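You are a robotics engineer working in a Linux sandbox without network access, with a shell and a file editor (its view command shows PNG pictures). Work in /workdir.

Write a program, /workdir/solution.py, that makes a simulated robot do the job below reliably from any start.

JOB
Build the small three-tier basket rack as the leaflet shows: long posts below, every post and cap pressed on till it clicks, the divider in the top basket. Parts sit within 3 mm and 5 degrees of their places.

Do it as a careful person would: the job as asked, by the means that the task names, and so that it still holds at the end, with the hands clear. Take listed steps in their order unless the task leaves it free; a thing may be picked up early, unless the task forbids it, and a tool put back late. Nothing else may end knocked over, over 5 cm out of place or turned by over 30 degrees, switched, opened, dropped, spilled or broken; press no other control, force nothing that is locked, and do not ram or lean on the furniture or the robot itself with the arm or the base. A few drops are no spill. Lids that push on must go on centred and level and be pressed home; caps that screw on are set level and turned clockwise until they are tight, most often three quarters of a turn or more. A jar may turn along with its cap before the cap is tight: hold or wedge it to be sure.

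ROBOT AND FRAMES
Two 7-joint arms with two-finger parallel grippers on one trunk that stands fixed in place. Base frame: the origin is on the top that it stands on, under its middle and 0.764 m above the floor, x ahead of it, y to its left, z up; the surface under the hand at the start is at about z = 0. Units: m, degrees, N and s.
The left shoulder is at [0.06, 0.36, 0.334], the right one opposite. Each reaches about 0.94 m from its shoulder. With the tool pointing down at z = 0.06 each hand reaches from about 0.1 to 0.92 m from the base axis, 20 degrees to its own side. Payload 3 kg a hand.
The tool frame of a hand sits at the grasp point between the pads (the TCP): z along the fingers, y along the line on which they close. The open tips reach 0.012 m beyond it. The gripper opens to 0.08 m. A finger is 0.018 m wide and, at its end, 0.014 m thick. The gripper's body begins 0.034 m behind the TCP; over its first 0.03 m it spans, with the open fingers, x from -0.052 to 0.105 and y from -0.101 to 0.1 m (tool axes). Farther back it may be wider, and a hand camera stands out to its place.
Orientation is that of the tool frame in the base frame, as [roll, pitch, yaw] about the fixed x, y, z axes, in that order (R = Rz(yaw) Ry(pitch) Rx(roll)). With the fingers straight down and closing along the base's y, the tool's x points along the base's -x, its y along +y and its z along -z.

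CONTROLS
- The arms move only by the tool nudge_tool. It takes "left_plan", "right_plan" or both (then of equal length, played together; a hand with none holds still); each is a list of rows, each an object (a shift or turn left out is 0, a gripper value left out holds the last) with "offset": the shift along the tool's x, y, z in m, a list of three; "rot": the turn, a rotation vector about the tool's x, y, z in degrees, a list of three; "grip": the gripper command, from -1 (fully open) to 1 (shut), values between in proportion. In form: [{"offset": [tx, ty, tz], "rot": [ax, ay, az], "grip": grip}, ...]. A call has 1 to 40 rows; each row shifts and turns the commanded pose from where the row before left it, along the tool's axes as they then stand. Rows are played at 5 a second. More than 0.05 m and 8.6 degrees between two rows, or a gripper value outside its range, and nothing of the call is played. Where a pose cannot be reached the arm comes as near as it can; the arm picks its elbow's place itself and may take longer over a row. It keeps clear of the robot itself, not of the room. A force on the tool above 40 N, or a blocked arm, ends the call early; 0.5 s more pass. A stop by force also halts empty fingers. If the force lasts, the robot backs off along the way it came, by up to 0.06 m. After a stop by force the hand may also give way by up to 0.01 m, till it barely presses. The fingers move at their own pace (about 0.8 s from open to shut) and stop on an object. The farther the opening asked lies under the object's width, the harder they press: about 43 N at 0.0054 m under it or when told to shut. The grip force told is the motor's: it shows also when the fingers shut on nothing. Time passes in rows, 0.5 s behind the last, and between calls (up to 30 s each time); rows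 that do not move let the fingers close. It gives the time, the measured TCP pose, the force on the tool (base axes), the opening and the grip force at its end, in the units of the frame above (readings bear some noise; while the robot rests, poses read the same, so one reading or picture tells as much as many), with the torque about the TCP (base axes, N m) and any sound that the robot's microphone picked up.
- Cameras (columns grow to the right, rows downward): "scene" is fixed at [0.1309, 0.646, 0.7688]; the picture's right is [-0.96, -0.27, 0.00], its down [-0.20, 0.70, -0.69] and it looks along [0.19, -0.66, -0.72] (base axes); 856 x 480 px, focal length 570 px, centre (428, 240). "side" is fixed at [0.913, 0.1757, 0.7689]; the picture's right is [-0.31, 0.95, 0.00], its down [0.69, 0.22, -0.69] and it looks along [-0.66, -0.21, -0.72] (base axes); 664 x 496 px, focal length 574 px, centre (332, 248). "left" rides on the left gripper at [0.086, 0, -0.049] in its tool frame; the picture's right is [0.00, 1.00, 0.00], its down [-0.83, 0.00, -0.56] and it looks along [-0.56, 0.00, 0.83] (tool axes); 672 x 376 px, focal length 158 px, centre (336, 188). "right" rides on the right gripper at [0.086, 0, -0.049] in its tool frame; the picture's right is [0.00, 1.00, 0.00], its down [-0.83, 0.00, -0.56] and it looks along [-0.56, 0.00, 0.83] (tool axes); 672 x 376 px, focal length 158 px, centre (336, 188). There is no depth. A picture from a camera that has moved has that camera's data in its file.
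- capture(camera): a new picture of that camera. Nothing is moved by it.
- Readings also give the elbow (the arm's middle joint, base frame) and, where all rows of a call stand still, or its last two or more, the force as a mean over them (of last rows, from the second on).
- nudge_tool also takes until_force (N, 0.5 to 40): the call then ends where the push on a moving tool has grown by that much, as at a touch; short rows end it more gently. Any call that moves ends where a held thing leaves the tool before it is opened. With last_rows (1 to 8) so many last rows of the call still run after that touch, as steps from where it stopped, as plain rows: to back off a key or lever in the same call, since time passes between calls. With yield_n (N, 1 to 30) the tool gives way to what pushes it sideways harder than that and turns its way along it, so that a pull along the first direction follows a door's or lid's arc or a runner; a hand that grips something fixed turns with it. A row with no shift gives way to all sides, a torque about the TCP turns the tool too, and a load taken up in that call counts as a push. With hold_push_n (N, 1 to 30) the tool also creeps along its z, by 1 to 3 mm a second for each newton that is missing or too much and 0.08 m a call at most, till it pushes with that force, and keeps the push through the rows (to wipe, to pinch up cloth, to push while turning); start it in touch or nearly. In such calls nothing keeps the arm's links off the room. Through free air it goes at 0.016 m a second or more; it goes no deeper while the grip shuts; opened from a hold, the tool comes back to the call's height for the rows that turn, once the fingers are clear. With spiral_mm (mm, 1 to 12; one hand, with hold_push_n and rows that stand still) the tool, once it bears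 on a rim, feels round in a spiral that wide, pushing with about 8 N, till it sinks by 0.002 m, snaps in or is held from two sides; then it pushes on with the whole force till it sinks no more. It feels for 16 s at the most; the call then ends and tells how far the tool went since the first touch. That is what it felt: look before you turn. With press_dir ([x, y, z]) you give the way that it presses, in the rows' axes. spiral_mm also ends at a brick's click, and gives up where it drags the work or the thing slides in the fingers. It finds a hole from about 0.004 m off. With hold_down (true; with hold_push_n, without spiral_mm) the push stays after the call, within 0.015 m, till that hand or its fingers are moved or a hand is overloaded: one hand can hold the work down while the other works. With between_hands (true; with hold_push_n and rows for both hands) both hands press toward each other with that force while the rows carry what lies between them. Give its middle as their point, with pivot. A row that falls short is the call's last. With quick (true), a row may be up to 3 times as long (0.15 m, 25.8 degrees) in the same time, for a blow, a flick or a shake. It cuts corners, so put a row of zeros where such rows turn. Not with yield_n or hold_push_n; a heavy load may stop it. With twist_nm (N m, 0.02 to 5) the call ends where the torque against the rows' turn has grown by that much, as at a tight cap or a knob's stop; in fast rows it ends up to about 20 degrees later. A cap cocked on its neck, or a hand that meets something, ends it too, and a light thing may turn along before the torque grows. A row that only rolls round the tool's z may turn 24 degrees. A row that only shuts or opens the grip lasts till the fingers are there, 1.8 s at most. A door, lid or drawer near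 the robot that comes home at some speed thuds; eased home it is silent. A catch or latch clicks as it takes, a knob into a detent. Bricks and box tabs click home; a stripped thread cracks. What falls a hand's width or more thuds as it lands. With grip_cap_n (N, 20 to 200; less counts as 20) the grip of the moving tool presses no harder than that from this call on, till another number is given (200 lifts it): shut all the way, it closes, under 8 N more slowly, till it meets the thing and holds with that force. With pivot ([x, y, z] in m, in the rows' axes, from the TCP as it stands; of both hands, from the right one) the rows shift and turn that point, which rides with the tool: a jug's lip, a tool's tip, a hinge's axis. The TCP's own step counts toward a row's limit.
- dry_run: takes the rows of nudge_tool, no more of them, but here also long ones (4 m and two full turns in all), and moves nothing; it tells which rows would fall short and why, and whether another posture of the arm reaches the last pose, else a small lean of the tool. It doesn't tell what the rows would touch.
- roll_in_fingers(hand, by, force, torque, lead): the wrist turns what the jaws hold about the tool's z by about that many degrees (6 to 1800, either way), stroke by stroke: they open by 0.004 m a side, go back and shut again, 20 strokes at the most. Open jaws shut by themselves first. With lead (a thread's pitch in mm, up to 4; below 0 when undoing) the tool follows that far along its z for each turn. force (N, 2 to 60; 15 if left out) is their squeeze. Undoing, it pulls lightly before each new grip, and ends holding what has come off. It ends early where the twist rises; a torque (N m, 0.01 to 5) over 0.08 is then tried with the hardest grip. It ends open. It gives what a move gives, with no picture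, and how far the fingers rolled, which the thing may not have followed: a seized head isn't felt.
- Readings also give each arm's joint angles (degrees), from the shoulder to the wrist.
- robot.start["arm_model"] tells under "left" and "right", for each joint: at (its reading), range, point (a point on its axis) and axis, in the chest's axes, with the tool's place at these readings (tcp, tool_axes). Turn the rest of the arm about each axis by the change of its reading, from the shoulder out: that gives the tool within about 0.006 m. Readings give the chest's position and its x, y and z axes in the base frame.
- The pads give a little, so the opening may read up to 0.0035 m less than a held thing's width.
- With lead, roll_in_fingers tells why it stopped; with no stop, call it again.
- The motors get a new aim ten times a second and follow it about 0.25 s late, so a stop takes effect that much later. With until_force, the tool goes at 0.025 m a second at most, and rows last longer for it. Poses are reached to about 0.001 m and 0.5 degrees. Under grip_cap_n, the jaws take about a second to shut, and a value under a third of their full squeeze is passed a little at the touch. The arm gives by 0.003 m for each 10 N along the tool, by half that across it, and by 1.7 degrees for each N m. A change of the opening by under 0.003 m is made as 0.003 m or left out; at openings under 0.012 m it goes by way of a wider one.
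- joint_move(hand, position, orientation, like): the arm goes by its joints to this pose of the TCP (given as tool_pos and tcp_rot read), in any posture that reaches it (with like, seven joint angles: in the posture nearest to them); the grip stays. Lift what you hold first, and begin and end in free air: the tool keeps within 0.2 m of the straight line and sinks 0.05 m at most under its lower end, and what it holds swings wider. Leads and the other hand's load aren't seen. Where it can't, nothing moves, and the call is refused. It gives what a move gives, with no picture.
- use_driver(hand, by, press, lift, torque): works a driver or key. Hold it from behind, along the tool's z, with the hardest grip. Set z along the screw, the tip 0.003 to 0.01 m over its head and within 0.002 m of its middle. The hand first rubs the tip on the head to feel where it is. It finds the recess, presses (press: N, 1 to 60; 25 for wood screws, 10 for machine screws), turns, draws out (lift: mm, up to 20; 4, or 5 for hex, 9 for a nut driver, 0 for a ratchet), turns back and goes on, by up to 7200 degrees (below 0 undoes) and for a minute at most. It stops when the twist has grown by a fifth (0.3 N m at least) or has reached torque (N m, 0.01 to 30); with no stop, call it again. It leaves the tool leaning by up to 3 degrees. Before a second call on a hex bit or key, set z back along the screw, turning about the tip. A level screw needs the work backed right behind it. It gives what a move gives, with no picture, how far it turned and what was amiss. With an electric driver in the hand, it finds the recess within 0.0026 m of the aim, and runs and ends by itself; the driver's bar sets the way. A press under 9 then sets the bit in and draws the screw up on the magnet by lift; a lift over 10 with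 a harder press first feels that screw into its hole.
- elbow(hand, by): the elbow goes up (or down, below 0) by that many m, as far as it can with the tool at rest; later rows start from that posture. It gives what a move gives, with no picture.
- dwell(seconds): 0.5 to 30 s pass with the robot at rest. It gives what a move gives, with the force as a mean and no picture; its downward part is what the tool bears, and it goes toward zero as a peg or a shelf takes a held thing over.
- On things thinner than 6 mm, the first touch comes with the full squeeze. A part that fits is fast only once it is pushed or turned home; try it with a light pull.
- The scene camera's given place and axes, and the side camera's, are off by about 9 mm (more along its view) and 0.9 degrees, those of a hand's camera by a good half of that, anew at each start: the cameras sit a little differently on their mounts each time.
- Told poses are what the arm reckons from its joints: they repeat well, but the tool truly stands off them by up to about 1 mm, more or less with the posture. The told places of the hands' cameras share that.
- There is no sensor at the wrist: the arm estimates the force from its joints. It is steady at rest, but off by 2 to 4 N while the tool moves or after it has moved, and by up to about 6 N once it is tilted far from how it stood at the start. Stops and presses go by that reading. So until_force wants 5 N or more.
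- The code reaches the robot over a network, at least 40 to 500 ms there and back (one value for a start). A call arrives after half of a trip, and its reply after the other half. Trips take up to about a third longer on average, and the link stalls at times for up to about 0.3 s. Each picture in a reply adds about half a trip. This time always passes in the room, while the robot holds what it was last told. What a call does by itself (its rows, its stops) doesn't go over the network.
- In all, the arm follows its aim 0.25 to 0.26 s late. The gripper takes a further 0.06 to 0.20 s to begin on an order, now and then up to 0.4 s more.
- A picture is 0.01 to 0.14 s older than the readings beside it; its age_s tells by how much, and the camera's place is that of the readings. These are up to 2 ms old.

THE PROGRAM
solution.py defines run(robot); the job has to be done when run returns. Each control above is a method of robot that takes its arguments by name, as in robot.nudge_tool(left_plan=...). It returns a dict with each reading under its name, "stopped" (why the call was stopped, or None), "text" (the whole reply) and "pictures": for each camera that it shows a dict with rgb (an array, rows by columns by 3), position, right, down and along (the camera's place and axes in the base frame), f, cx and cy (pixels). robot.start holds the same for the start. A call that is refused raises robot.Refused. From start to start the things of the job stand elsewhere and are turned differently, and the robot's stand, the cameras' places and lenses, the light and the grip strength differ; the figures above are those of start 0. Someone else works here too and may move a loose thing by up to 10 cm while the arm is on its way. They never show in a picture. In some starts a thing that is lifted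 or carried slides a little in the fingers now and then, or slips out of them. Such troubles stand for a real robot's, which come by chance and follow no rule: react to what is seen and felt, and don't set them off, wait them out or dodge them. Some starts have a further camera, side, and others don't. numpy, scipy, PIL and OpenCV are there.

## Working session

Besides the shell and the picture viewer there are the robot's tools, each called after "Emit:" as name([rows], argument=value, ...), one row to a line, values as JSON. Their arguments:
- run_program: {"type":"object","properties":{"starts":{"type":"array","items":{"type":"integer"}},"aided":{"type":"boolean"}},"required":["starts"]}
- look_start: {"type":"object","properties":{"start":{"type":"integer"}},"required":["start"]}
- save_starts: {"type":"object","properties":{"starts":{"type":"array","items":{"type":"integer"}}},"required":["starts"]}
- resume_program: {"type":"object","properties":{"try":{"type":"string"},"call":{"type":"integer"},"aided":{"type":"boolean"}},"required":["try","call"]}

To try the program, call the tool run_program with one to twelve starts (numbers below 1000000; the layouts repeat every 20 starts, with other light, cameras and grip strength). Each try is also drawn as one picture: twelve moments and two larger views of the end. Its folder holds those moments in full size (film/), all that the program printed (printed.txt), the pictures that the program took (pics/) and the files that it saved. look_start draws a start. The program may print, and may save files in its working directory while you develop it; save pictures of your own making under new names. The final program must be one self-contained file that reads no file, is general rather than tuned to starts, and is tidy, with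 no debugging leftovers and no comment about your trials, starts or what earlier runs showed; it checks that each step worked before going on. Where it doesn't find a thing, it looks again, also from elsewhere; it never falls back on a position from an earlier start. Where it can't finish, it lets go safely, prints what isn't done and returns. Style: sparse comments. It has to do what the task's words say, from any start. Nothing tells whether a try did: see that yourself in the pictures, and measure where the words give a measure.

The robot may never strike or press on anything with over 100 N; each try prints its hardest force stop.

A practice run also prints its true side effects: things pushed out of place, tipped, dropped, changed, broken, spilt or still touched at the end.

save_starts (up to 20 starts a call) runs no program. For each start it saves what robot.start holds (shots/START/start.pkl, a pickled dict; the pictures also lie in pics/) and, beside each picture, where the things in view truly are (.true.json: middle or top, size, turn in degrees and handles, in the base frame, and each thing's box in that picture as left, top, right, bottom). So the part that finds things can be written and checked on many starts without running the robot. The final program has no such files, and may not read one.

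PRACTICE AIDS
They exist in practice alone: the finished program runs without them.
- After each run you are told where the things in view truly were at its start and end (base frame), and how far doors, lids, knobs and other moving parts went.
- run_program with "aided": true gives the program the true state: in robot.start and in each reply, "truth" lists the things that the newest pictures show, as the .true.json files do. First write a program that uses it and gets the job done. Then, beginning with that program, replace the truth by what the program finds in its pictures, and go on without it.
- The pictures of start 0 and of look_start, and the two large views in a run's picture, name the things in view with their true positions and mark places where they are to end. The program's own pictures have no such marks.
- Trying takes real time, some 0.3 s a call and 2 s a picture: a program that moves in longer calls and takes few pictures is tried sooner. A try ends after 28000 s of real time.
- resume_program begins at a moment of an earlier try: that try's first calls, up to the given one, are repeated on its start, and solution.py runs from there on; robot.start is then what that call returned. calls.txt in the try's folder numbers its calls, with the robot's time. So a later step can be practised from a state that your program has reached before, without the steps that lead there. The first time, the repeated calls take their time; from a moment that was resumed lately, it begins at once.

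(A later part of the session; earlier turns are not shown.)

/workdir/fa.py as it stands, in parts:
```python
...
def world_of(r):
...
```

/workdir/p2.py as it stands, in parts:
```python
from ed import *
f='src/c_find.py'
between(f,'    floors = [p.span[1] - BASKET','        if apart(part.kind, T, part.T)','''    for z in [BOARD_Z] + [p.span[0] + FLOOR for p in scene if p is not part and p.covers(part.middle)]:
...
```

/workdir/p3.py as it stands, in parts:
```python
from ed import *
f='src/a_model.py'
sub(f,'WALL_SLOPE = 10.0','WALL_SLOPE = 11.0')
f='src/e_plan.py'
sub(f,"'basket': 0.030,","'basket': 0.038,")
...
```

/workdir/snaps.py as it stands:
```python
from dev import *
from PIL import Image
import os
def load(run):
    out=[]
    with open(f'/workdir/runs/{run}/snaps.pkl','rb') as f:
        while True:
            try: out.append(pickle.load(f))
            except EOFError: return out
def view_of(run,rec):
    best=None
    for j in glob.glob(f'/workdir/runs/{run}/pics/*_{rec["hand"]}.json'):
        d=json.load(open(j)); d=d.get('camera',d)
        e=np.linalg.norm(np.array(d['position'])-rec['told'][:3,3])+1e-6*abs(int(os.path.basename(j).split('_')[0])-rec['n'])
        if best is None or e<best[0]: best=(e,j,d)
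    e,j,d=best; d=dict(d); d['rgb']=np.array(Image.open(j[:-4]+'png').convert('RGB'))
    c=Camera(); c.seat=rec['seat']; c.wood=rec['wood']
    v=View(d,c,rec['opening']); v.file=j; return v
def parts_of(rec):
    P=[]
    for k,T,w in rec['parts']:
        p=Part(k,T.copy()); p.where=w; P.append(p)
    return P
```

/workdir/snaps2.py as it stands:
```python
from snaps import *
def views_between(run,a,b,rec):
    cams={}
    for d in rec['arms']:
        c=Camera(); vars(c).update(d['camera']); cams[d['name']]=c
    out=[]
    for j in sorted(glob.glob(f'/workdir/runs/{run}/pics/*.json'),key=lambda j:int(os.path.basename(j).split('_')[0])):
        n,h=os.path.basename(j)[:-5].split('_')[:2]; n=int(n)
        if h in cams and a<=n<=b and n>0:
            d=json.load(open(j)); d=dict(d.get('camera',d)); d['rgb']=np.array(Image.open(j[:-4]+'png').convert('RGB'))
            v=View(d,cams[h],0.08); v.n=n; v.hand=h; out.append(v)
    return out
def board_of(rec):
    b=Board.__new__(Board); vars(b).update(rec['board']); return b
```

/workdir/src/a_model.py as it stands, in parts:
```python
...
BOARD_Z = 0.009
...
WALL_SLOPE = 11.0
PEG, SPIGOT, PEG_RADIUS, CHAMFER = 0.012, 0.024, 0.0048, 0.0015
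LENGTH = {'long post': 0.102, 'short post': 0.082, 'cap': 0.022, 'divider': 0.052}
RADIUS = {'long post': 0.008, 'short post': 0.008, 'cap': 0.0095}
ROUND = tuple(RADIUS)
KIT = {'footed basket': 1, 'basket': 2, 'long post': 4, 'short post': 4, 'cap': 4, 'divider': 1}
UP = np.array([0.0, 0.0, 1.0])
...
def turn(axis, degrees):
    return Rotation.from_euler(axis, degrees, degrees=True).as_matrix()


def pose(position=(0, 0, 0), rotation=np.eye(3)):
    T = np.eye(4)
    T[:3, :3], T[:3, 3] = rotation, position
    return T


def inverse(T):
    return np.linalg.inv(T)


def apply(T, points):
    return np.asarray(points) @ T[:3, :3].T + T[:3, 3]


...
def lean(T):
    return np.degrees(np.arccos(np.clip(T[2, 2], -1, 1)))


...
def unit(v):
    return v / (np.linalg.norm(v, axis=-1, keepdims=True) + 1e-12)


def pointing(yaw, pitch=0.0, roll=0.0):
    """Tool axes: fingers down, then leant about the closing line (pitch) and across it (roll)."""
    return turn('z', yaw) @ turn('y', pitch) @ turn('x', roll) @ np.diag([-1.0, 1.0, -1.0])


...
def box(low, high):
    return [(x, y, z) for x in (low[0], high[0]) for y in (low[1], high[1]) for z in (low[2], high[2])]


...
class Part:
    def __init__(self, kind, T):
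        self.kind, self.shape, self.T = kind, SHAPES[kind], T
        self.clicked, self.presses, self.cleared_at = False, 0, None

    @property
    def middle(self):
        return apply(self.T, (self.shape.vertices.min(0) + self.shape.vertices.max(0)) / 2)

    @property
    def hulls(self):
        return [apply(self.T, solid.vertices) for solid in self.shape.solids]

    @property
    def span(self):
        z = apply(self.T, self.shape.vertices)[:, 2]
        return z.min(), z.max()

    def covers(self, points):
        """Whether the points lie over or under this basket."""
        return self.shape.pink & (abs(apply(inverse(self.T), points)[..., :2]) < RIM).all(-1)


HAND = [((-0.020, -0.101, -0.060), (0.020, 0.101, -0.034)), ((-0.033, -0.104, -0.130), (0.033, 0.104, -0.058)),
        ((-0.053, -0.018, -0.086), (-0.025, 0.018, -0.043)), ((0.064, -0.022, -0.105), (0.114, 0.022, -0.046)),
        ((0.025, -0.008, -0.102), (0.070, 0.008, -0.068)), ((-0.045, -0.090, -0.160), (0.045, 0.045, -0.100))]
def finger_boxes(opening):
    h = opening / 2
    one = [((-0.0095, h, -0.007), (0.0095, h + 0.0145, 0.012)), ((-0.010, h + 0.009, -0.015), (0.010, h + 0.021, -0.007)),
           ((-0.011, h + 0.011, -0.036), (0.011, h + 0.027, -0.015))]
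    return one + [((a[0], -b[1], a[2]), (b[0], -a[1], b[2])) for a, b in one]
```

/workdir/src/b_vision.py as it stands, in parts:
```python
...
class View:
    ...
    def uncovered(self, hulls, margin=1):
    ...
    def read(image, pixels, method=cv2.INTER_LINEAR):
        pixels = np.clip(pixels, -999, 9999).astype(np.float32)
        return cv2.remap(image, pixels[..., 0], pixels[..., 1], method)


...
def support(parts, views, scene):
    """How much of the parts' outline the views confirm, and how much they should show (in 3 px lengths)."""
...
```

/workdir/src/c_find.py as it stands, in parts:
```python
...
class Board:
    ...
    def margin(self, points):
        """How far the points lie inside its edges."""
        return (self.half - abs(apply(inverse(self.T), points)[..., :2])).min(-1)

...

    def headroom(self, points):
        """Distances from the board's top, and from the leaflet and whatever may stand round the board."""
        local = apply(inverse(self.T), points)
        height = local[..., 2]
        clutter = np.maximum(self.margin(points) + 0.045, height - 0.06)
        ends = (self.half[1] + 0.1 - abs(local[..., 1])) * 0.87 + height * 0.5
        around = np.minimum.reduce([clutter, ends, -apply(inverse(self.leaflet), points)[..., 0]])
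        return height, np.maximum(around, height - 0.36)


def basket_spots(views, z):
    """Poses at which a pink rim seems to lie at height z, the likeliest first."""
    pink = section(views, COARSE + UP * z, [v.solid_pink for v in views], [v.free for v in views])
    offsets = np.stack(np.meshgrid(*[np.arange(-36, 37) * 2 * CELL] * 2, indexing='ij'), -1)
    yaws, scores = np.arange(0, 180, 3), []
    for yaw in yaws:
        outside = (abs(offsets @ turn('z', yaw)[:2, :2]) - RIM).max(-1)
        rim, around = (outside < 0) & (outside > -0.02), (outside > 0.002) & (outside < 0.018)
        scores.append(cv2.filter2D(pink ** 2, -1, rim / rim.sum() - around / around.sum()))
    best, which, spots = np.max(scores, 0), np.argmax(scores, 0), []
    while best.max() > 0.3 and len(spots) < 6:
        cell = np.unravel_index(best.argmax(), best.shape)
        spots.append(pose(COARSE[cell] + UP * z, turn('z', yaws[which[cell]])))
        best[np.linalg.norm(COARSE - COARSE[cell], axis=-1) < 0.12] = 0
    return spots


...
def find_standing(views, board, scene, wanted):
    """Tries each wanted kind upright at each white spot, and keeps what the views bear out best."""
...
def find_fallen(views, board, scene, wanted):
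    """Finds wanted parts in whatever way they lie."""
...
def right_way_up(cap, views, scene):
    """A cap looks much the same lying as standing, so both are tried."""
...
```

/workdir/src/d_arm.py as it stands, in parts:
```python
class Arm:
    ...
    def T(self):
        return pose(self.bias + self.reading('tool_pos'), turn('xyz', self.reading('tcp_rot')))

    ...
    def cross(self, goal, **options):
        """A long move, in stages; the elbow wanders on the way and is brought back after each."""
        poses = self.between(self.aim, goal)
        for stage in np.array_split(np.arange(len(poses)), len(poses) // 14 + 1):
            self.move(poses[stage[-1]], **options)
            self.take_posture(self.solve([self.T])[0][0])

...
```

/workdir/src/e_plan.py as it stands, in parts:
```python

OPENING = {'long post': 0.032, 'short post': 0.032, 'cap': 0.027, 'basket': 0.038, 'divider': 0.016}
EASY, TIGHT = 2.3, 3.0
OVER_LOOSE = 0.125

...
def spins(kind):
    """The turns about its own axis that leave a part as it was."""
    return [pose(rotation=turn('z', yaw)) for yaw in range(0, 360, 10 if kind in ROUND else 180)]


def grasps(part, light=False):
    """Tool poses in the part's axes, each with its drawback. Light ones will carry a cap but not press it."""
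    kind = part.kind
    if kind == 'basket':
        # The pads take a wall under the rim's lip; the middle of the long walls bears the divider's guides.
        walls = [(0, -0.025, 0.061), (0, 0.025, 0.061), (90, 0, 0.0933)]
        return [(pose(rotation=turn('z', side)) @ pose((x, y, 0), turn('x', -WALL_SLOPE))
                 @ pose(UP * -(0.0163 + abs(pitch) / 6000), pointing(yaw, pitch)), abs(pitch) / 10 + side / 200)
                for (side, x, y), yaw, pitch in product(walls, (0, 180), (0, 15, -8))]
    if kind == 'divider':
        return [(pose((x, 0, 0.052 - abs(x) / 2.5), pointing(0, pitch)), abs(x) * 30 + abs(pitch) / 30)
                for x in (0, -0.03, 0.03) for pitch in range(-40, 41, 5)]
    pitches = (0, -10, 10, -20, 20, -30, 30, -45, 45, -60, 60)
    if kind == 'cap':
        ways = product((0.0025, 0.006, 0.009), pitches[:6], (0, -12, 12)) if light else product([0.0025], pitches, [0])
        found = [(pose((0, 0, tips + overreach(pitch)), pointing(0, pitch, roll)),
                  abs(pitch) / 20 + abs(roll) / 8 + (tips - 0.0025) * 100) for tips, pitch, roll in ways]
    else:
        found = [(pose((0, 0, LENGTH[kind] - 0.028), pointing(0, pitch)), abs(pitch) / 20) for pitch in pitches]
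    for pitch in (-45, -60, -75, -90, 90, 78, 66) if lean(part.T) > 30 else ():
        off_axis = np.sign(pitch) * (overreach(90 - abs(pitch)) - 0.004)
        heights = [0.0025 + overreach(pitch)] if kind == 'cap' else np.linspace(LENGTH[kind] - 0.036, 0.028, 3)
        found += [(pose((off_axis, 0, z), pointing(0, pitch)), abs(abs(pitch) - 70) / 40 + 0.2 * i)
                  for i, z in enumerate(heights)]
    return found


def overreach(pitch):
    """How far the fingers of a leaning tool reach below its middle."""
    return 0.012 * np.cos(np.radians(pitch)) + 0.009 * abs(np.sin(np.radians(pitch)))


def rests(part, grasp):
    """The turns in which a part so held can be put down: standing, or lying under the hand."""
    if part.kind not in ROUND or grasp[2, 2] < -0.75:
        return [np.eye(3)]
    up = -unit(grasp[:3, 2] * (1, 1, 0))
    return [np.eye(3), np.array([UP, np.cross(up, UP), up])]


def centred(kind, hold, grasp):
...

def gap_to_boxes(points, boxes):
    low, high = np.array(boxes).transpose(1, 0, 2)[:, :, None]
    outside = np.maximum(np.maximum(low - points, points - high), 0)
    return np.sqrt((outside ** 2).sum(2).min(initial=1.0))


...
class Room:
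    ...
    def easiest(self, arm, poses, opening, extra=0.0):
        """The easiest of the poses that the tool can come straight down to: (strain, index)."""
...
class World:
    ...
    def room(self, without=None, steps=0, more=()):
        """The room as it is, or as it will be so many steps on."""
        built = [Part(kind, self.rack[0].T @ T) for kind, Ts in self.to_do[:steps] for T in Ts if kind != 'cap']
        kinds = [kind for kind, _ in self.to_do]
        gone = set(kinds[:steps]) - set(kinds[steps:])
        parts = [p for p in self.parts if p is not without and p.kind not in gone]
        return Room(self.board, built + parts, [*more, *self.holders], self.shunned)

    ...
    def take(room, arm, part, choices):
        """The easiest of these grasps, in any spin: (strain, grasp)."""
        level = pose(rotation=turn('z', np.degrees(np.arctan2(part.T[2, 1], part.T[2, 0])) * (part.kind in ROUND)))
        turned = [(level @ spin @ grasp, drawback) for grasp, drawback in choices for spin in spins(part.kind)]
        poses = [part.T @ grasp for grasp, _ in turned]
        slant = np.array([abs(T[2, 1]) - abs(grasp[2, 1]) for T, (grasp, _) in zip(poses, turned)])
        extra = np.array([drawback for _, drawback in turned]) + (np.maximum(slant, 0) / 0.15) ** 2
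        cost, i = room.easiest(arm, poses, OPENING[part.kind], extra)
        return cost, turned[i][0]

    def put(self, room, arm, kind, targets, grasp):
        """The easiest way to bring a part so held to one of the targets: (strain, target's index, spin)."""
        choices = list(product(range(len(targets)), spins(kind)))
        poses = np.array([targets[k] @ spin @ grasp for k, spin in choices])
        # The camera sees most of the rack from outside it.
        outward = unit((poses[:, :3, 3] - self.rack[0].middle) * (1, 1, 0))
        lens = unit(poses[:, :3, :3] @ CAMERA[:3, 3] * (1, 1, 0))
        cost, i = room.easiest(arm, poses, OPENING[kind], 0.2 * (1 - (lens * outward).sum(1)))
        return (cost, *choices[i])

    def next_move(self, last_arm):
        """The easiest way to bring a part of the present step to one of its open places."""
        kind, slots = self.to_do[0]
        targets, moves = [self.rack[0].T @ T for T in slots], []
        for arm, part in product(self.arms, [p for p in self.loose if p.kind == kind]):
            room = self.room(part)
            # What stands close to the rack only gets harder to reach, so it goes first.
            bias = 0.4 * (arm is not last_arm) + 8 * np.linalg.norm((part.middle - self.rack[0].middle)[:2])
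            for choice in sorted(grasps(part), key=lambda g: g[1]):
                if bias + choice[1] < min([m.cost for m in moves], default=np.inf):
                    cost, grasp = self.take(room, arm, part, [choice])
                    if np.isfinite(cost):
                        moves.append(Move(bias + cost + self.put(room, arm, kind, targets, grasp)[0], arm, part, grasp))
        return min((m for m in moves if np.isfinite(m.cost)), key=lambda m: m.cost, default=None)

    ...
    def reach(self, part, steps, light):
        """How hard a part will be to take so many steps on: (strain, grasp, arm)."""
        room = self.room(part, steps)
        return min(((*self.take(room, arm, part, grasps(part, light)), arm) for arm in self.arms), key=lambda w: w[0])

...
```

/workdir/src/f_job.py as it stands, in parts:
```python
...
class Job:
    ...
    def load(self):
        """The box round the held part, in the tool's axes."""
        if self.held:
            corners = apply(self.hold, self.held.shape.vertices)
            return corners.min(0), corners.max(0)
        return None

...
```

View /workdir/v/y2.png

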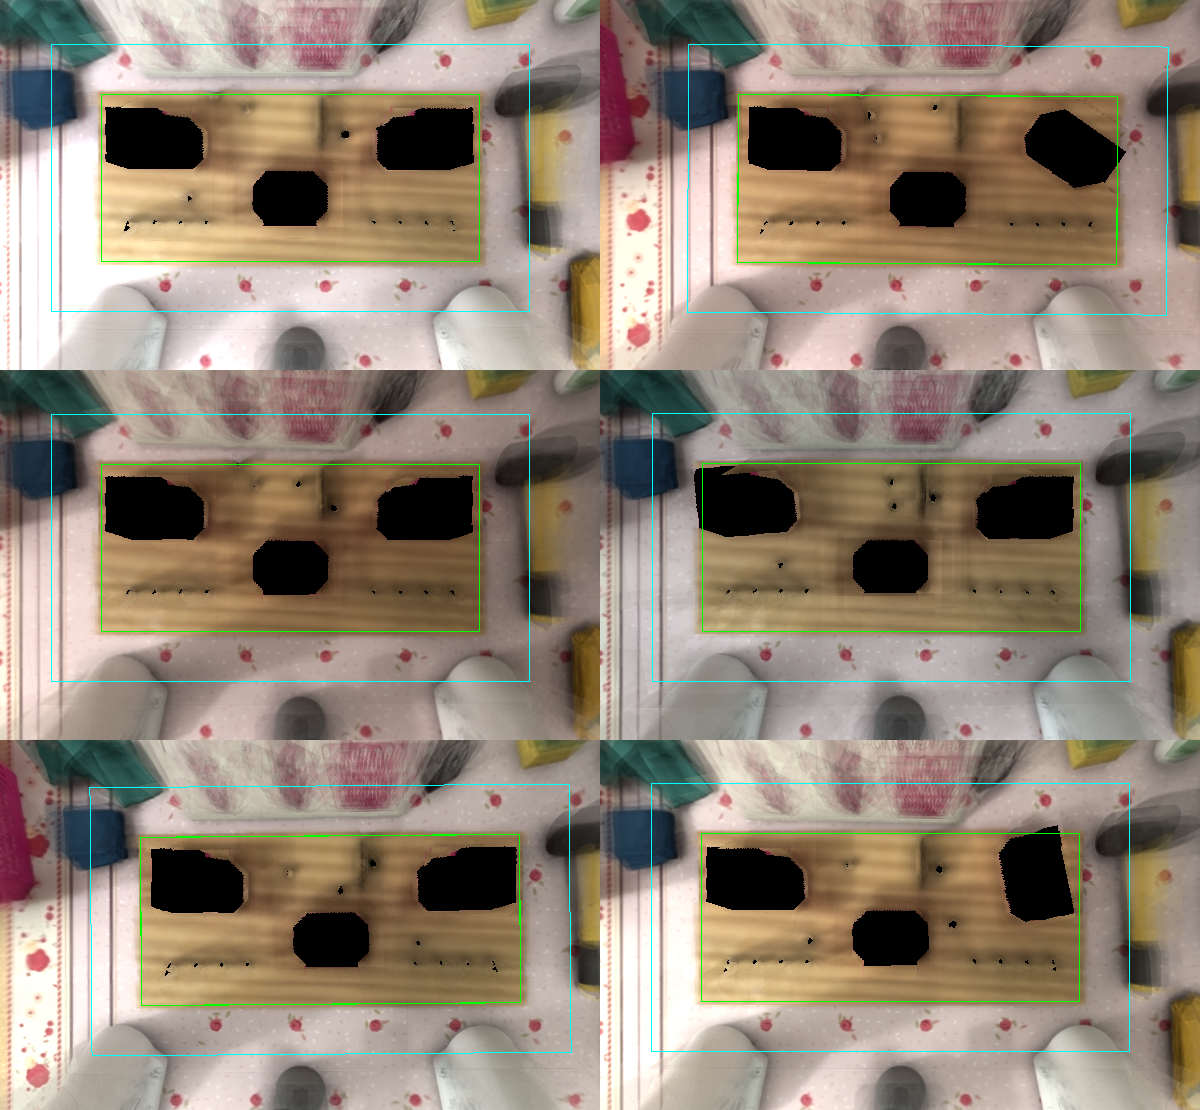

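```bash
cd /workdir; cat ed.py; cat u15.py | head -40; python3 - <<'E'
from ed import *
import re
p='src/e_plan.py'; s=open(p).read()
a=s.index('def grasps(part'); b=s.index('def gap_to_boxes')
s=s[:a]+'''def grasps(part, light=False):
    """Tool poses in the part's axes, each with its drawback. Light ones serve only to put it elsewhere."""
    kind = part.kind
    if kind == 'basket':
        # The pads take a wall under the rim's lip; the middle of the long walls bears the divider's guides.
        walls = [(0, -0.025, 0.061), (0, 0.025, 0.061), (90, 0, 0.0933)]
        return [(pose(rotation=turn('z', side)) @ pose((x, y, 0), turn('x', -WALL_SLOPE))
                 @ pose(UP * -(0.0163 + abs(pitch) / 6000), pointing(yaw, pitch)), abs(pitch) / 10 + side / 200)
                for (side, x, y), yaw, pitch in product(walls, (0, 180), (0, 15, -8))]
    if kind == 'divider':
        return [(pose((x, 0, 0.052 - abs(x) / 2.5), pointing(0, pitch)), abs(x) * 30 + abs(pitch) / 30)
                for x in (0, -0.03, 0.03) for pitch in range(-40, 41, 5)]
    if part.fallen:
        return fallen_grasps(part, light)
    pitches = (0, -10, 10, -20, 20, -30, 30, -45, 45, -60, 60)
    if kind != 'cap':
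        return [(pose((0, 0, LENGTH[kind] - 0.028), pointing(0, pitch)), abs(pitch) / 20) for pitch in pitches]
    ways = product((0.0025, 0.006, 0.009), pitches[:7], (0, -12, 12)) if light else product([0.0025], pitches, [0])
    return [(pose((0, 0, tips + overreach(pitch)), pointing(0, pitch, roll)),
             abs(pitch) / 20 + abs(roll) / 8 + (tips - 0.0025) * 100) for tips, pitch, roll in ways]


def fallen_grasps(part, light):
    """Grasps from above on a post or cap that lies; unless light, only those with which it can be stood up."""
    if part.kind == 'cap':
        heights, skews = [LENGTH['cap'] / 2], range(0, 180, 15)
    else:
        heights, skews = np.linspace(0.012, LENGTH[part.kind] - SPIGOT - 0.01, 4), (0, -20, 20, -40, 40)
    found, ahead = [], np.degrees(np.arctan2(part.T[1, 2], part.T[0, 2]))
    for z, skew, side, pitch in product(heights, skews, (0, 180), (-25, -12, 0, 15, 30, 45)):
        place = apply(part.T, UP * z) + UP * (overreach(pitch) + 0.0015 - RADIUS[part.kind])
        grasp = inverse(part.T) @ pose(place, pointing(ahead + skew + side, pitch))
        askew, held = abs(grasp[2, 1]), inverse(centred(part.kind, inverse(grasp), grasp))
        stands = len(rests(part, held)) > 1 and (part.kind != 'cap' or askew < 0.3)
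        if light or stands:
            found.append((grasp, askew + (1 + held[2, 2] if stands else 2.5)))
    return found


def overreach(pitch):
    """How far the fingers of a leaning tool reach below its middle."""
    return 0.012 * np.cos(np.radians(pitch)) + 0.009 * abs(np.sin(np.radians(pitch)))


def rests(part, grasp):
    """The turns in which a part so held can be put down, the best first."""
    if not part.fallen:
        return [np.eye(3)]
    up = -unit(grasp[:3, 2] * (1, 1, 0))
    lying = np.array([UP, np.cross(up, UP), up])
    hand = apply(grasp, np.vstack([box(*b) for b in HAND]))
    # A cap that is let go leaning rocks back onto its foot.
    for tilt in (0, 12, -12, 24, -24) if part.kind == 'cap' else (0,):
        R = Rotation.from_rotvec(grasp[:3, 1] * tilt, degrees=True).as_matrix()
        if (hand @ R[2]).min() > (part.shape.vertices @ R[2]).min() + 0.005 and R[2] @ grasp[:3, 2] < -0.3:
            return [R, lying]
    return [lying]


def centred(kind, hold, grasp):
    """Where the shutting jaws bring a part that lies so in the tool's axes."""
    if kind in ROUND:
        axis = hold[:3, 2]
        touched = hold[:3, 3] - axis * (axis @ (hold[:3, 3] - UP * 0.004))
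        swing = Rotation.align_vectors([axis * ((1, 0, 1) if abs(axis[1]) < 0.75 else (0, 1, 0))], [axis])[0]
    else:
        touched, swing = (hold @ grasp)[:3, 3], Rotation.align_vectors([(0, 1, 0)], [(hold @ grasp)[:3, 1]])[0]
    return pose(touched * (1, 0, 1), swing.as_matrix()) @ pose(-touched) @ hold


'''+s[b:]
s=s.replace('''OPENING = {'long post': 0.032, 'short post': 0.032, 'cap': 0.027, 'basket': 0.038, 'divider': 0.016}
''','''OPENING = {'long post': 0.032, 'short post': 0.032, 'cap': 0.027, 'basket': 0.038, 'divider': 0.016}
OPENING_FALLEN = {'long post': 0.044, 'short post': 0.044, 'cap': 0.032}
''')
s=s.replace('''def grasps(part, light=False):''','''def opening_for(part):
    return (OPENING_FALLEN if part.fallen else OPENING)[part.kind]


def grasps(part, light=False):''')
a=s.index("        level = pose(rotation"); b=s.index("    def put(self")
s=s[:a]+'''        turns = [np.eye(4)] if part.fallen else spins(part.kind)
        turned, drawbacks = zip(*[(spin @ grasp, drawback) for grasp, drawback in choices for spin in turns])
        cost, i = room.easiest(arm, part.T @ np.array(turned), opening_for(part), drawbacks)
        return cost, turned[i]

'''+s[b:]
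s=s.replace("[p for p in self.loose if p.kind == kind]):","[p for p in self.loose if p.kind == kind and not p.fallen]):")
open(p,'w').write(s)
p='src/a_model.py'; s=open(p).read()
s=s.replace('''    @property
    def hulls(self):''','''    @property
    def fallen(self):
        return self.kind in ROUND and lean(self.T) > 25

    @property
    def hulls(self):''')
s=s.replace("((-0.011, h + 0.011, -0.036), (0.011, h + 0.027, -0.015))","((-0.013, h + 0.011, -0.036), (0.013, h + 0.027, -0.015))")
open(p,'w').write(s)
p='src/c_find.py'; s=open(p).read()
a=s.index("    def headroom(self"); b=s.index("def basket_spots")
s=s[:a]+'''    def ground(self, points):
        """The height of the board or the table under the points."""
        return np.where(self.margin(points) > -0.002, BOARD_Z, 0.0)

    def headroom(self, points):
        """Distances from the ground, and from the leaflet and whatever may stand behind and beside the board."""
        x, y, z = np.moveaxis(apply(inverse(self.T), points), -1, 0)
        clutter = np.maximum(np.minimum(self.half[0] - x, self.half[1] - abs(y)) + 0.045, z - 0.06)
        ends = (self.half[1] + 0.1 - abs(y)) * 0.87 + z * 0.5
        around = np.minimum.reduce([clutter, ends, -apply(inverse(self.leaflet), points)[..., 0]])
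        return points[..., 2] - self.ground(points), np.maximum(around, z - 0.36)


'''+s[b:]
open(p,'w').write(s)
E
cat > y3.py <<'E'
from fa import *
import itertools
rng=np.random.default_rng(int(sys.argv[1]))
def state(run,kind,left):
    for r in load(run):
        if r['tag']=='take' and r['to_do'][0][0]==kind and len(r['to_do'][0][1])==left and any(k==kind and w=='held' for k,T,w in r['parts']):
            w=world_of(r); w.holders=r['holders']; return w
cases={'longpost':('long post',3),'shortpost':('short post',3),'cap':('cap',2)}
res={}
for name in sys.argv[3:]:
  kind,left=cases[name]; pts=[]
  for run in ('021_start40','021_start56','021_start58'):
    w=state(run,kind,left); part=[p for p in w.loose if p.where=='held'][0]; n=0
    while n<int(sys.argv[2]):
        c=apply(w.board.T,(rng.uniform(-0.16,0.16),rng.uniform(-0.36,0.36),0)); R=turn('z',rng.uniform(0,360))@turn('y',90)
        part.T=pose(c+UP*RADIUS[kind]-R[:,2]*LENGTH[kind]/2,R); room=w.room(part)
        if room.tree.query(apply(part.T,part.shape.skin))[0].min()<0.004 or any(p.covers(part.middle) for p in w.parts): continue
        n+=1; t=time.time()
        light=w.reach(part,0,True)[0]; right=w.reach(part,0,False)[0]
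        why=''
        if not np.isfinite(light):
            for q in w.loose:
                if q is not part and np.linalg.norm(q.middle-part.middle)<0.2:
                    w.loose.remove(q)
                    if np.isfinite(w.reach(part,0,True)[0]): why+=q.kind+' '
                    w.loose.append(q)
            rack=w.rack; w.rack=[Part('cap',pose((0.3,0,-0.3)))]
            if np.isfinite(w.reach(part,0,True)[0]): why+='RACK'
            w.rack=rack
            print('  ',name,(apply(inverse(w.rack[0].T),part.middle)[:2]*1000).round(),(apply(inverse(w.board.T),part.middle)[:2]*1000).round(),why)
        pts.append((light,right))
  pts=np.array(pts); print(name,len(pts),'light',np.isfinite(pts[:,0]).mean().round(2),'righting',np.isfinite(pts[:,1]).mean().round(2),'t',round(time.time()-t,1))
E
(python3 y3.py 0 20 cap longpost > v/a.txt & python3 y3.py 1 20 shortpost > v/b.txt; wait); cat v/a.txt v/b.txt
```

```text
def sub(f,a,b):
    s=open(f).read(); assert s.count(a)==1,(f,a,s.count(a)); open(f,'w').write(s.replace(a,b))
def between(f,a,b,new):
    s=open(f).read(); assert s.count(a)==1,(f,a,s.count(a)); i=s.index(a); j=s.index(b,i+1) if b else len(s)
    open(f,'w').write(s[:i]+new+s[j:])
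from u11 import *
rng=np.random.default_rng(int(sys.argv[1]))
def stage(s,kind):
    arms,P,F,b=setup(s); W=World(arms); W.board=b; W.rack=[F]; W.loose=[p for p in P if p is not F]; W.note_holders()
    while W.to_do[0][0]!=kind:
        k,slots=W.to_do[0]
        while slots: W.attach([p for p in W.loose if p.kind==k][0],slots[0])
        W.to_do.pop(0)
    for i in range(rng.integers(0,4)): W.attach([p for p in W.loose if p.kind==kind][0],W.to_do[0][1][rng.integers(len(W.to_do[0][1]))])
    return W
def lay(W,p):
    a=p.middle; z=W.rack[0].middle
    others=[q for q in W.parts if q is not p]; pts=np.vstack([apply(q.T,q.shape.skin) for q in others]+W.holders); tree=cKDTree(pts)
    while True:
        m=a+(z-a)*rng.uniform(0,1)**2+rng.normal(size=3)*0.03; m[2]=BOARD_Z+RADIUS[p.kind]
        inb=[q for q in others if q.covers(m)]
        R=turn('z',rng.uniform(0,360))@turn('y',90); T=pose(m-R[:,2]*LENGTH[p.kind]/2,R)
        ax=apply(T,np.outer(np.linspace(0,LENGTH[p.kind],12),UP))
        if W.board.margin(ax).min()<0: continue
        where='board'
        ok=True
        for q in others:
            if q.shape.pink and q.span[0]<0.03:
                l=abs(apply(inverse(q.T),ax)[:,:2])
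                if (l<np.array([0.0835,0.0515])-RADIUS[p.kind]).all() and (l.sum(1)<0.11-0.012).all() and len([r for r in W.rack if r.shape.pink])<2+5*(q is not W.rack[0]):
                    T=raised(T,q.span[0]+FLOOR-BOARD_Z); where='basket'
                elif (l<np.array([0.087,0.055])+RADIUS[p.kind]).all(1).any(): ok=False
        if ok and tree.query(ax)[0].min()>RADIUS[p.kind]: return T,where
if __name__=='__main__':
  for n in range(int(sys.argv[2])):
    s=int(rng.integers(20)); kind=('long post','short post','cap')[n%3]; W=stage(s,kind); t=time.time()
    ps=[p for p in W.loose if p.kind==kind]; p=ps[0]; p.T,where=lay(W,p)
    best=(np.inf,); takes=np.inf; targets=[W.rack[0].T@T for T in W.to_do[0][1]]
    W.loose=[q for q in W.loose if q is p or q.kind!=kind or kind=='cap' and False]; room=W.room(p)
    for arm in W.arms:
        for g in grasps(p):
            c,G=W.take(room,arm,p,[g]); takes=min(takes,c)
            if c<best[0]:
                m,k,spin=W.put(room,arm,kind,targets,G)
                if c+m<best[0]: best=(round(c+m,1),round(c,1),arm.name,round(np.degrees(np.arctan2(g[0][2,0],-g[0][2,2]))),arm.solve([targets[k]@spin@G])[0][0].round().astype(int).tolist())
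   cap [-82. -90.] [ 60. -80.] RACK
   cap [  15. -104.] [71. 18.] RACK
   cap [-118.  -59.] [  30. -117.] RACK
   cap [97. 90.] [-126.   93.] RACK
   cap [ -34. -176.] [144. -29.] 
   cap [333.  95.] [-112.  340.] 
   cap [ -12. -136.] [103. -14.] RACK
   cap [  11. -115.] [82.  9.] RACK
   cap [  46. -130.] [99. 43.] RACK
   cap [ -89. -184.] [147. -94.] 
   cap [-83. 107.] [-141.  -86.] RACK
   cap [  10. -156.] [122.   8.] RACK
   cap [  67. -187.] [153.  65.] RACK
   cap [127.  66.] [-100.  124.] RACK
   cap [  3. 103.] [-137.    0.] RACK
   cap [-78.  70.] [-103.  -81.] RACK
   cap [ -17. -153.] [119. -20.] RACK
cap 60 light 0.72 righting 0.23 t 0.3
   longpost [57. 96.] [-130.   57.] RACK
   longpost [  -7. -133.] [99. -8.] divider divider RACK
   longpost [   3. -186.] [152.   3.] 
   longpost [ -16. -167.] [132. -17.] divider divider divider RACK
   longpost [  50. -102.] [68. 50.] divider divider divider RACK
   longpost [-98. -91.] [ 56. -99.] basket RACK
   longpost [-242.  117.] [-152. -242.] short post short post short post short post short post short post 
   longpost [ 106. -104.] [ 69. 105.] basket RACK
   longpost [355.  -0.] [-34. 354.] 
   longpost [65. 77.] [-111.   65.] RACK
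   longpost [-135.   81.] [-116. -135.] RACK
   longpost [-356.   94.] [-130. -356.] 
   longpost [-169. -192.] [ 157. -169.] basket basket 
   longpost [ 243. -189.] [155. 243.] 
   longpost [ 62. -97.] [62. 62.] basket RACK
   longpost [340.  63.] [-97. 340.] long post long post 
   longpost [-174.  -27.] [  -8. -174.] 
   longpost [-149.   -3.] [ -33. -148.] RACK
   longpost [-148.   66.] [-101. -147.] RACK
   longpost [-351.   78.] [-114. -350.] 
   longpost [-133. -153.] [ 118. -132.] 
   longpost [-201.   11.] [ -46. -200.] 
   longpost [280.  25.] [-59. 281.] 
   longpost [298.  13.] [-46. 299.] 
   longpost [231. -25.] [ -9. 232.] basket 
   longpost [-151.  122.] [-157. -149.] RACK
   longpost [-309. -186.] [ 151. -309.] basket 
   longpost [-186.    3.] [ -38. -185.] 
   longpost [332.  -8.] [-26. 333.] basket 
   longpost [-338. -180.] [ 144. -338.] basket basket basket 
   longpost [-296.   77.] [-112. -297.] 
   longpost [ -45. -116.] [ 82. -46.] divider divider divider divider RACK
   longpost [-234.    2.] [ -37. -235.] 
   longpost [352.  -7.] [-26. 351.] basket basket basket 
   longpost [351. 116.] [-149.  351.] 
   longpost [ 304. -190.] [157. 302.] 
   longpost [-103.  -65.] [  31. -104.] RACK
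   longpost [-279.  121.] [-156. -280.] 
   longpost [344.  32.] [-64. 343.] basket 
   longpost [-207.    6.] [ -41. -208.] short post basket short post short post short post 
   longpost [358. -13.] [-19. 357.] long post long post long post 
   longpost [-326.  -21.] [ -14. -327.] basket basket 
   longpost [-356. -145.] [ 110. -357.] basket basket 
   longpost [-123. -120.] [  86. -125.] basket basket basket RACK
longpost 60 light 0.27 righting 0.08 t 0.5
   shortpost [-137. -177.] [ 144. -135.] 
   shortpost [-354.   42.] [ -72. -355.] short post short post short post 
   shortpost [-254. -180.] [ 148. -252.] basket 
   shortpost [-88.  73.] [-107.  -90.] RACK
   shortpost [98. 89.] [-126.   96.] RACK
   shortpost [-187. -192.] [ 159. -185.] 
   shortpost [119. -12.] [-25. 119.] RACK
   shortpost [-219.   85.] [-125. -214.] 
   shortpost [  69. -116.] [83. 70.] RACK
   shortpost [ -1. -96.] [61.  0.] RACK
   shortpost [  18. -121.] [86. 18.] RACK
   shortpost [ -79. -146.] [109. -79.] 
   shortpost [-347. -173.] [ 130. -348.] 
   shortpost [-205.   79.] [-119. -200.] short post short post short post 
   shortpost [327. 109.] [-136.  333.] 
   shortpost [  20. -122.] [88. 21.] RACK
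   shortpost [-232.  109.] [-149. -226.] 
   shortpost [-240.  104.] [-145. -234.] 
   shortpost [-342.    5.] [ -37. -346.] basket short post 
   shortpost [-77.  83.] [-118.  -82.] RACK
   shortpost [ -28. -184.] [149. -30.] 
   shortpost [-78. 108.] [-142.  -82.] short post short post RACK
   shortpost [-318.  107.] [-139. -322.] short post 
   shortpost [353.  77.] [-116.  348.] 
   shortpost [-181.   64.] [ -97. -185.] 
   shortpost [  13. -167.] [132.  11.] RACK
   shortpost [104. -29.] [ -7. 100.] RACK
shortpost 60 light 0.55 righting 0.12 t 4.0
```

```bash
cd /workdir; cat > y3.py <<'E'
from fa import *
rng=np.random.default_rng(int(sys.argv[1]))
RUNS=['021_start%d'%s for s in (40,56,58,52,42,43)]
def states(kind):
    for run in RUNS:
      R=load(run)
      for i,r in enumerate(R):
        if r['tag']=='take' and any(k==kind and w=='held' for k,T,w in r['parts']):
            nxt=[q for q in R[i+1:] if q['tag']=='let_go'][0]
            a=[T for k,T,w in r['parts'] if w=='held'][0][:3,3]; z=[x for x in nxt['arms'] if x['name']==nxt['arm']][0]['aim'][:3,3]
            yield r,a,z
def scenario(kind,S):
    r,a,z=S[rng.integers(len(S))]; w=world_of(r); w.holders=r['holders']; part=[p for p in w.loose if p.where=='held'][0]; room=w.room(part)
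    while True:
        c=a+(z-a)*rng.uniform(0,1)**1.5+rng.normal(size=3)*0.045; R=turn('z',rng.uniform(0,360))@turn('y',90)
        ax=c+np.outer(np.linspace(-0.5,0.5,7)*LENGTH[kind],R[:,2]); c[2]=w.board.ground(ax).max()+RADIUS[kind]
        part.T=pose(c-R[:,2]*LENGTH[kind]/2,R); sk=apply(part.T,part.shape.skin)
        if room.tree.query(sk)[0].min()<0.003 or apply(inverse(w.board.leaflet),sk)[:,0].max()>0: continue
        if any((p.shape.pink and p.span[0]<0.02 and (abs(apply(inverse(p.T),sk)[:,:2])<(0.085,0.053)).all(1).any()) for p in w.parts): continue
        return w,part
def feasible(w,part,skews,tips,opening,pitches=(-25,-12,0,15,30,45),rolls=(0,),on_top=False):
    k=part.kind; hs=[0.011] if k=='cap' else np.linspace(0.008,LENGTH[k]-SPIGOT-0.006,5).tolist()+[LENGTH[k]-0.01]*on_top
    ahead=np.degrees(np.arctan2(part.T[1,2],part.T[0,2])); room=w.room(part)
    P=[pose(apply(part.T,UP*z)+UP*(overreach(p)+t-RADIUS[k]+abs(np.sin(np.radians(ro)))*(opening/2+0.0145)),pointing(ahead+s+side,p,ro)) for z,s,side,p,t,ro in product(hs,skews,(0,180),pitches,tips,rolls)]
    return any(np.isfinite(room.easiest(a,P,opening)[0]) for a in w.arms)
if __name__=='__main__':
  for kind in sys.argv[3:]:
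    kind=kind.replace('_',' '); S=list(states(kind)); res=[]
    for n in range(int(sys.argv[2])):
        w,part=scenario(kind,S)
        if kind=='cap':
            a=feasible(w,part,range(0,180,15),[0.0015],0.032); b=a or feasible(w,part,range(0,180,10),[0.0015,0.006],0.030)
            c=b or feasible(w,part,range(0,180,10),[0.0015],0.030,rolls=(-10,10)); d=c
        else:
            a=feasible(w,part,(0,-20,20,-40,40),[0.0015],0.044); b=a or feasible(w,part,(0,-10,10),[0.0015,0.0055],0.028) or feasible(w,part,(-20,20,-30,30,-40,40),[0.0055],0.044)
            c=b or feasible(w,part,(-50,50,-60,60),[0.0055],0.068); d=c
        e=d or feasible(w,part,range(0,180,10),[2*RADIUS[kind]],0.0,(-35,-25,-12,0,15,30,45,60),on_top=True)
        f=e or feasible(w,part,range(0,180,10),[2*RADIUS[kind]],0.0,(-25,0,30),rolls=(-20,20),on_top=True)
        res.append((a,b,c,e,f,w.board.margin(part.middle)>0))
    print(kind,'base,tips,skew/roll,touch,touch+roll,onboard',np.mean(res,0))
E
(python3 y3.py 0 50 cap long_post > v/a.txt & python3 y3.py 1 70 short_post > v/b.txt; wait); cat v/a.txt v/b.txt
```

```text
cap base,tips,skew/roll,touch,touch+roll,onboard [0.6  0.62 0.7  0.86 0.86 0.98]
long post base,tips,skew/roll,touch,touch+roll,onboard [0.56 0.68 0.78 0.92 0.94 0.98]
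short post base,tips,skew/roll,touch,touch+roll,onboard [0.51 0.63 0.66 0.86 0.87 0.94]
```

```bash
cd /workdir; cat > y4.py <<'E'
from snaps2 import *
import collections
S=collections.defaultdict(list)
for s in (40,41,43,47,52,53,58):
    run=f'021_start{s}'
    for r in load(run):
        if r['tag']=='sight':
            P=parts_of(r); h=[p for p in P if p.where=='held'][0]; v=view_of(run,r); a,b=support([h],[v],P); S[h.kind].append((a/(b+2),b))
            if h.kind=='basket':
                v.free*=v.uncovered(h.hulls,4); a,b=support([p for p in P if p.where=='rack'],[v],P); S['rack under basket'].append((a/(b+2),b))
for k,x in S.items(): x=np.array(x); print(k,len(x),'share',np.percentile(x[:,0],[0,3,10,50,90]),'expected',np.percentile(x[:,1],[0,10,50]))
E
cat > y5.py <<'E'
from snaps2 import *
def views_for(run,R,r,k=3):
    v=view_of(run,r); n=int(os.path.basename(v.file).split('_')[0]); return views_between(run,n-40,n,r)[-k:]
for run,n0 in (('021_start41',486),('021_start41',890),('021_start47',127),('021_start57',513),('021_start49',106),('021_start52',636),('021_start53',359),('021_start45',585)):
    R=load(run); r=[r for r in R if r['n']>n0 and r['tag']=='update'][0]; P=parts_of(r); vs=views_for(run,R,r)
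    want=list((Counter(KIT)-Counter(p.kind for p in P)).elements()); b=board_of(r); t=time.time()
    f=find_standing(vs,b,P,want); want=list((Counter(want)-Counter(p.kind for p in f)).elements()); f+=find_fallen(vs,b,P+f,want)
    for p in f:
        if p.kind=='cap': right_way_up(p,vs,P+f)
    d=lambda p:(p.kind,(p.middle*1000).round().tolist(),round(lean(p.T)),round(np.degrees(np.arctan2(p.T[1,2],p.T[0,2]))))
    later=[q for q in R if q['n']>r['n'] and q['tag']=='find'][:1]
    print(run,n0,want,'local',[d(p)+(np.round(support([p],vs,P+f)).tolist(),) for p in f],'tour',[d(p) for q in later for p in parts_of(q) if p.where=='loose' and min(np.linalg.norm(p.middle-o.middle) for o in P)>0.01],round(time.time()-t))
E
(python3 y4.py > v/a.txt 2>&1 & python3 y5.py > v/b.txt 2>&1; wait); cat v/a.txt v/b.txt
```

```text
cap 98 share [0.   0.36 0.46 0.67 0.83] expected [ 0.   10.24 15.21]
long post 80 share [0.28 0.39 0.48 0.73 0.85] expected [30.96 43.09 50.71]
basket 41 share [0.5  0.56 0.67 0.76 0.9 ] expected [34.38 47.77 74.56]
rack under basket 41 share [0.   0.   0.   0.7  0.84] expected [  0.     0.   113.35]
short post 60 share [0.31 0.32 0.44 0.65 0.77] expected [16.71 24.83 36.  ]
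divider 16 share [0.56 0.56 0.57 0.66 0.89] expected [24.77 28.16 53.65]
021_start41 486 [] local [('short post', [383.0, -304.0, 51.0], 0, 112, [89.0, 96.0])] tour [('short post', [383.0, -304.0, 51.0], 0, 130)] 1
021_start41 890 ['cap'] local [('cap', [476.0, 16.0, 20.0], 89, 165, [26.0, 26.0])] tour [('cap', [476.0, 15.0, 19.0], 90, 160)] 2
021_start47 127 ['cap'] local [('cap', [419.0, 11.0, 19.0], 88, -136, [38.0, 40.0])] tour [('cap', [419.0, 12.0, 19.0], 90, -136)] 2
021_start57 513 ['cap'] local [('cap', [467.0, 26.0, 18.0], 86, 87, [39.0, 40.0])] tour [('cap', [466.0, 27.0, 19.0], 90, 86)] 2
021_start49 106 [] local [] tour [] 0
021_start52 636 [] local [('cap', [422.0, 207.0, 21.0], 0, 164, [44.0, 45.0])] tour [('cap', [422.0, 207.0, 21.0], 0, -152)] 1
021_start53 359 ['cap'] local [('cap', [427.0, 125.0, 22.0], 2, -132, [39.0, 41.0])] tour [('cap', [427.0, 126.0, 21.0], 0, 136), ('cap', [512.0, -270.0, 20.0], 0, -138)] 2
021_start45 585 ['basket'] local [] tour [] 2
```

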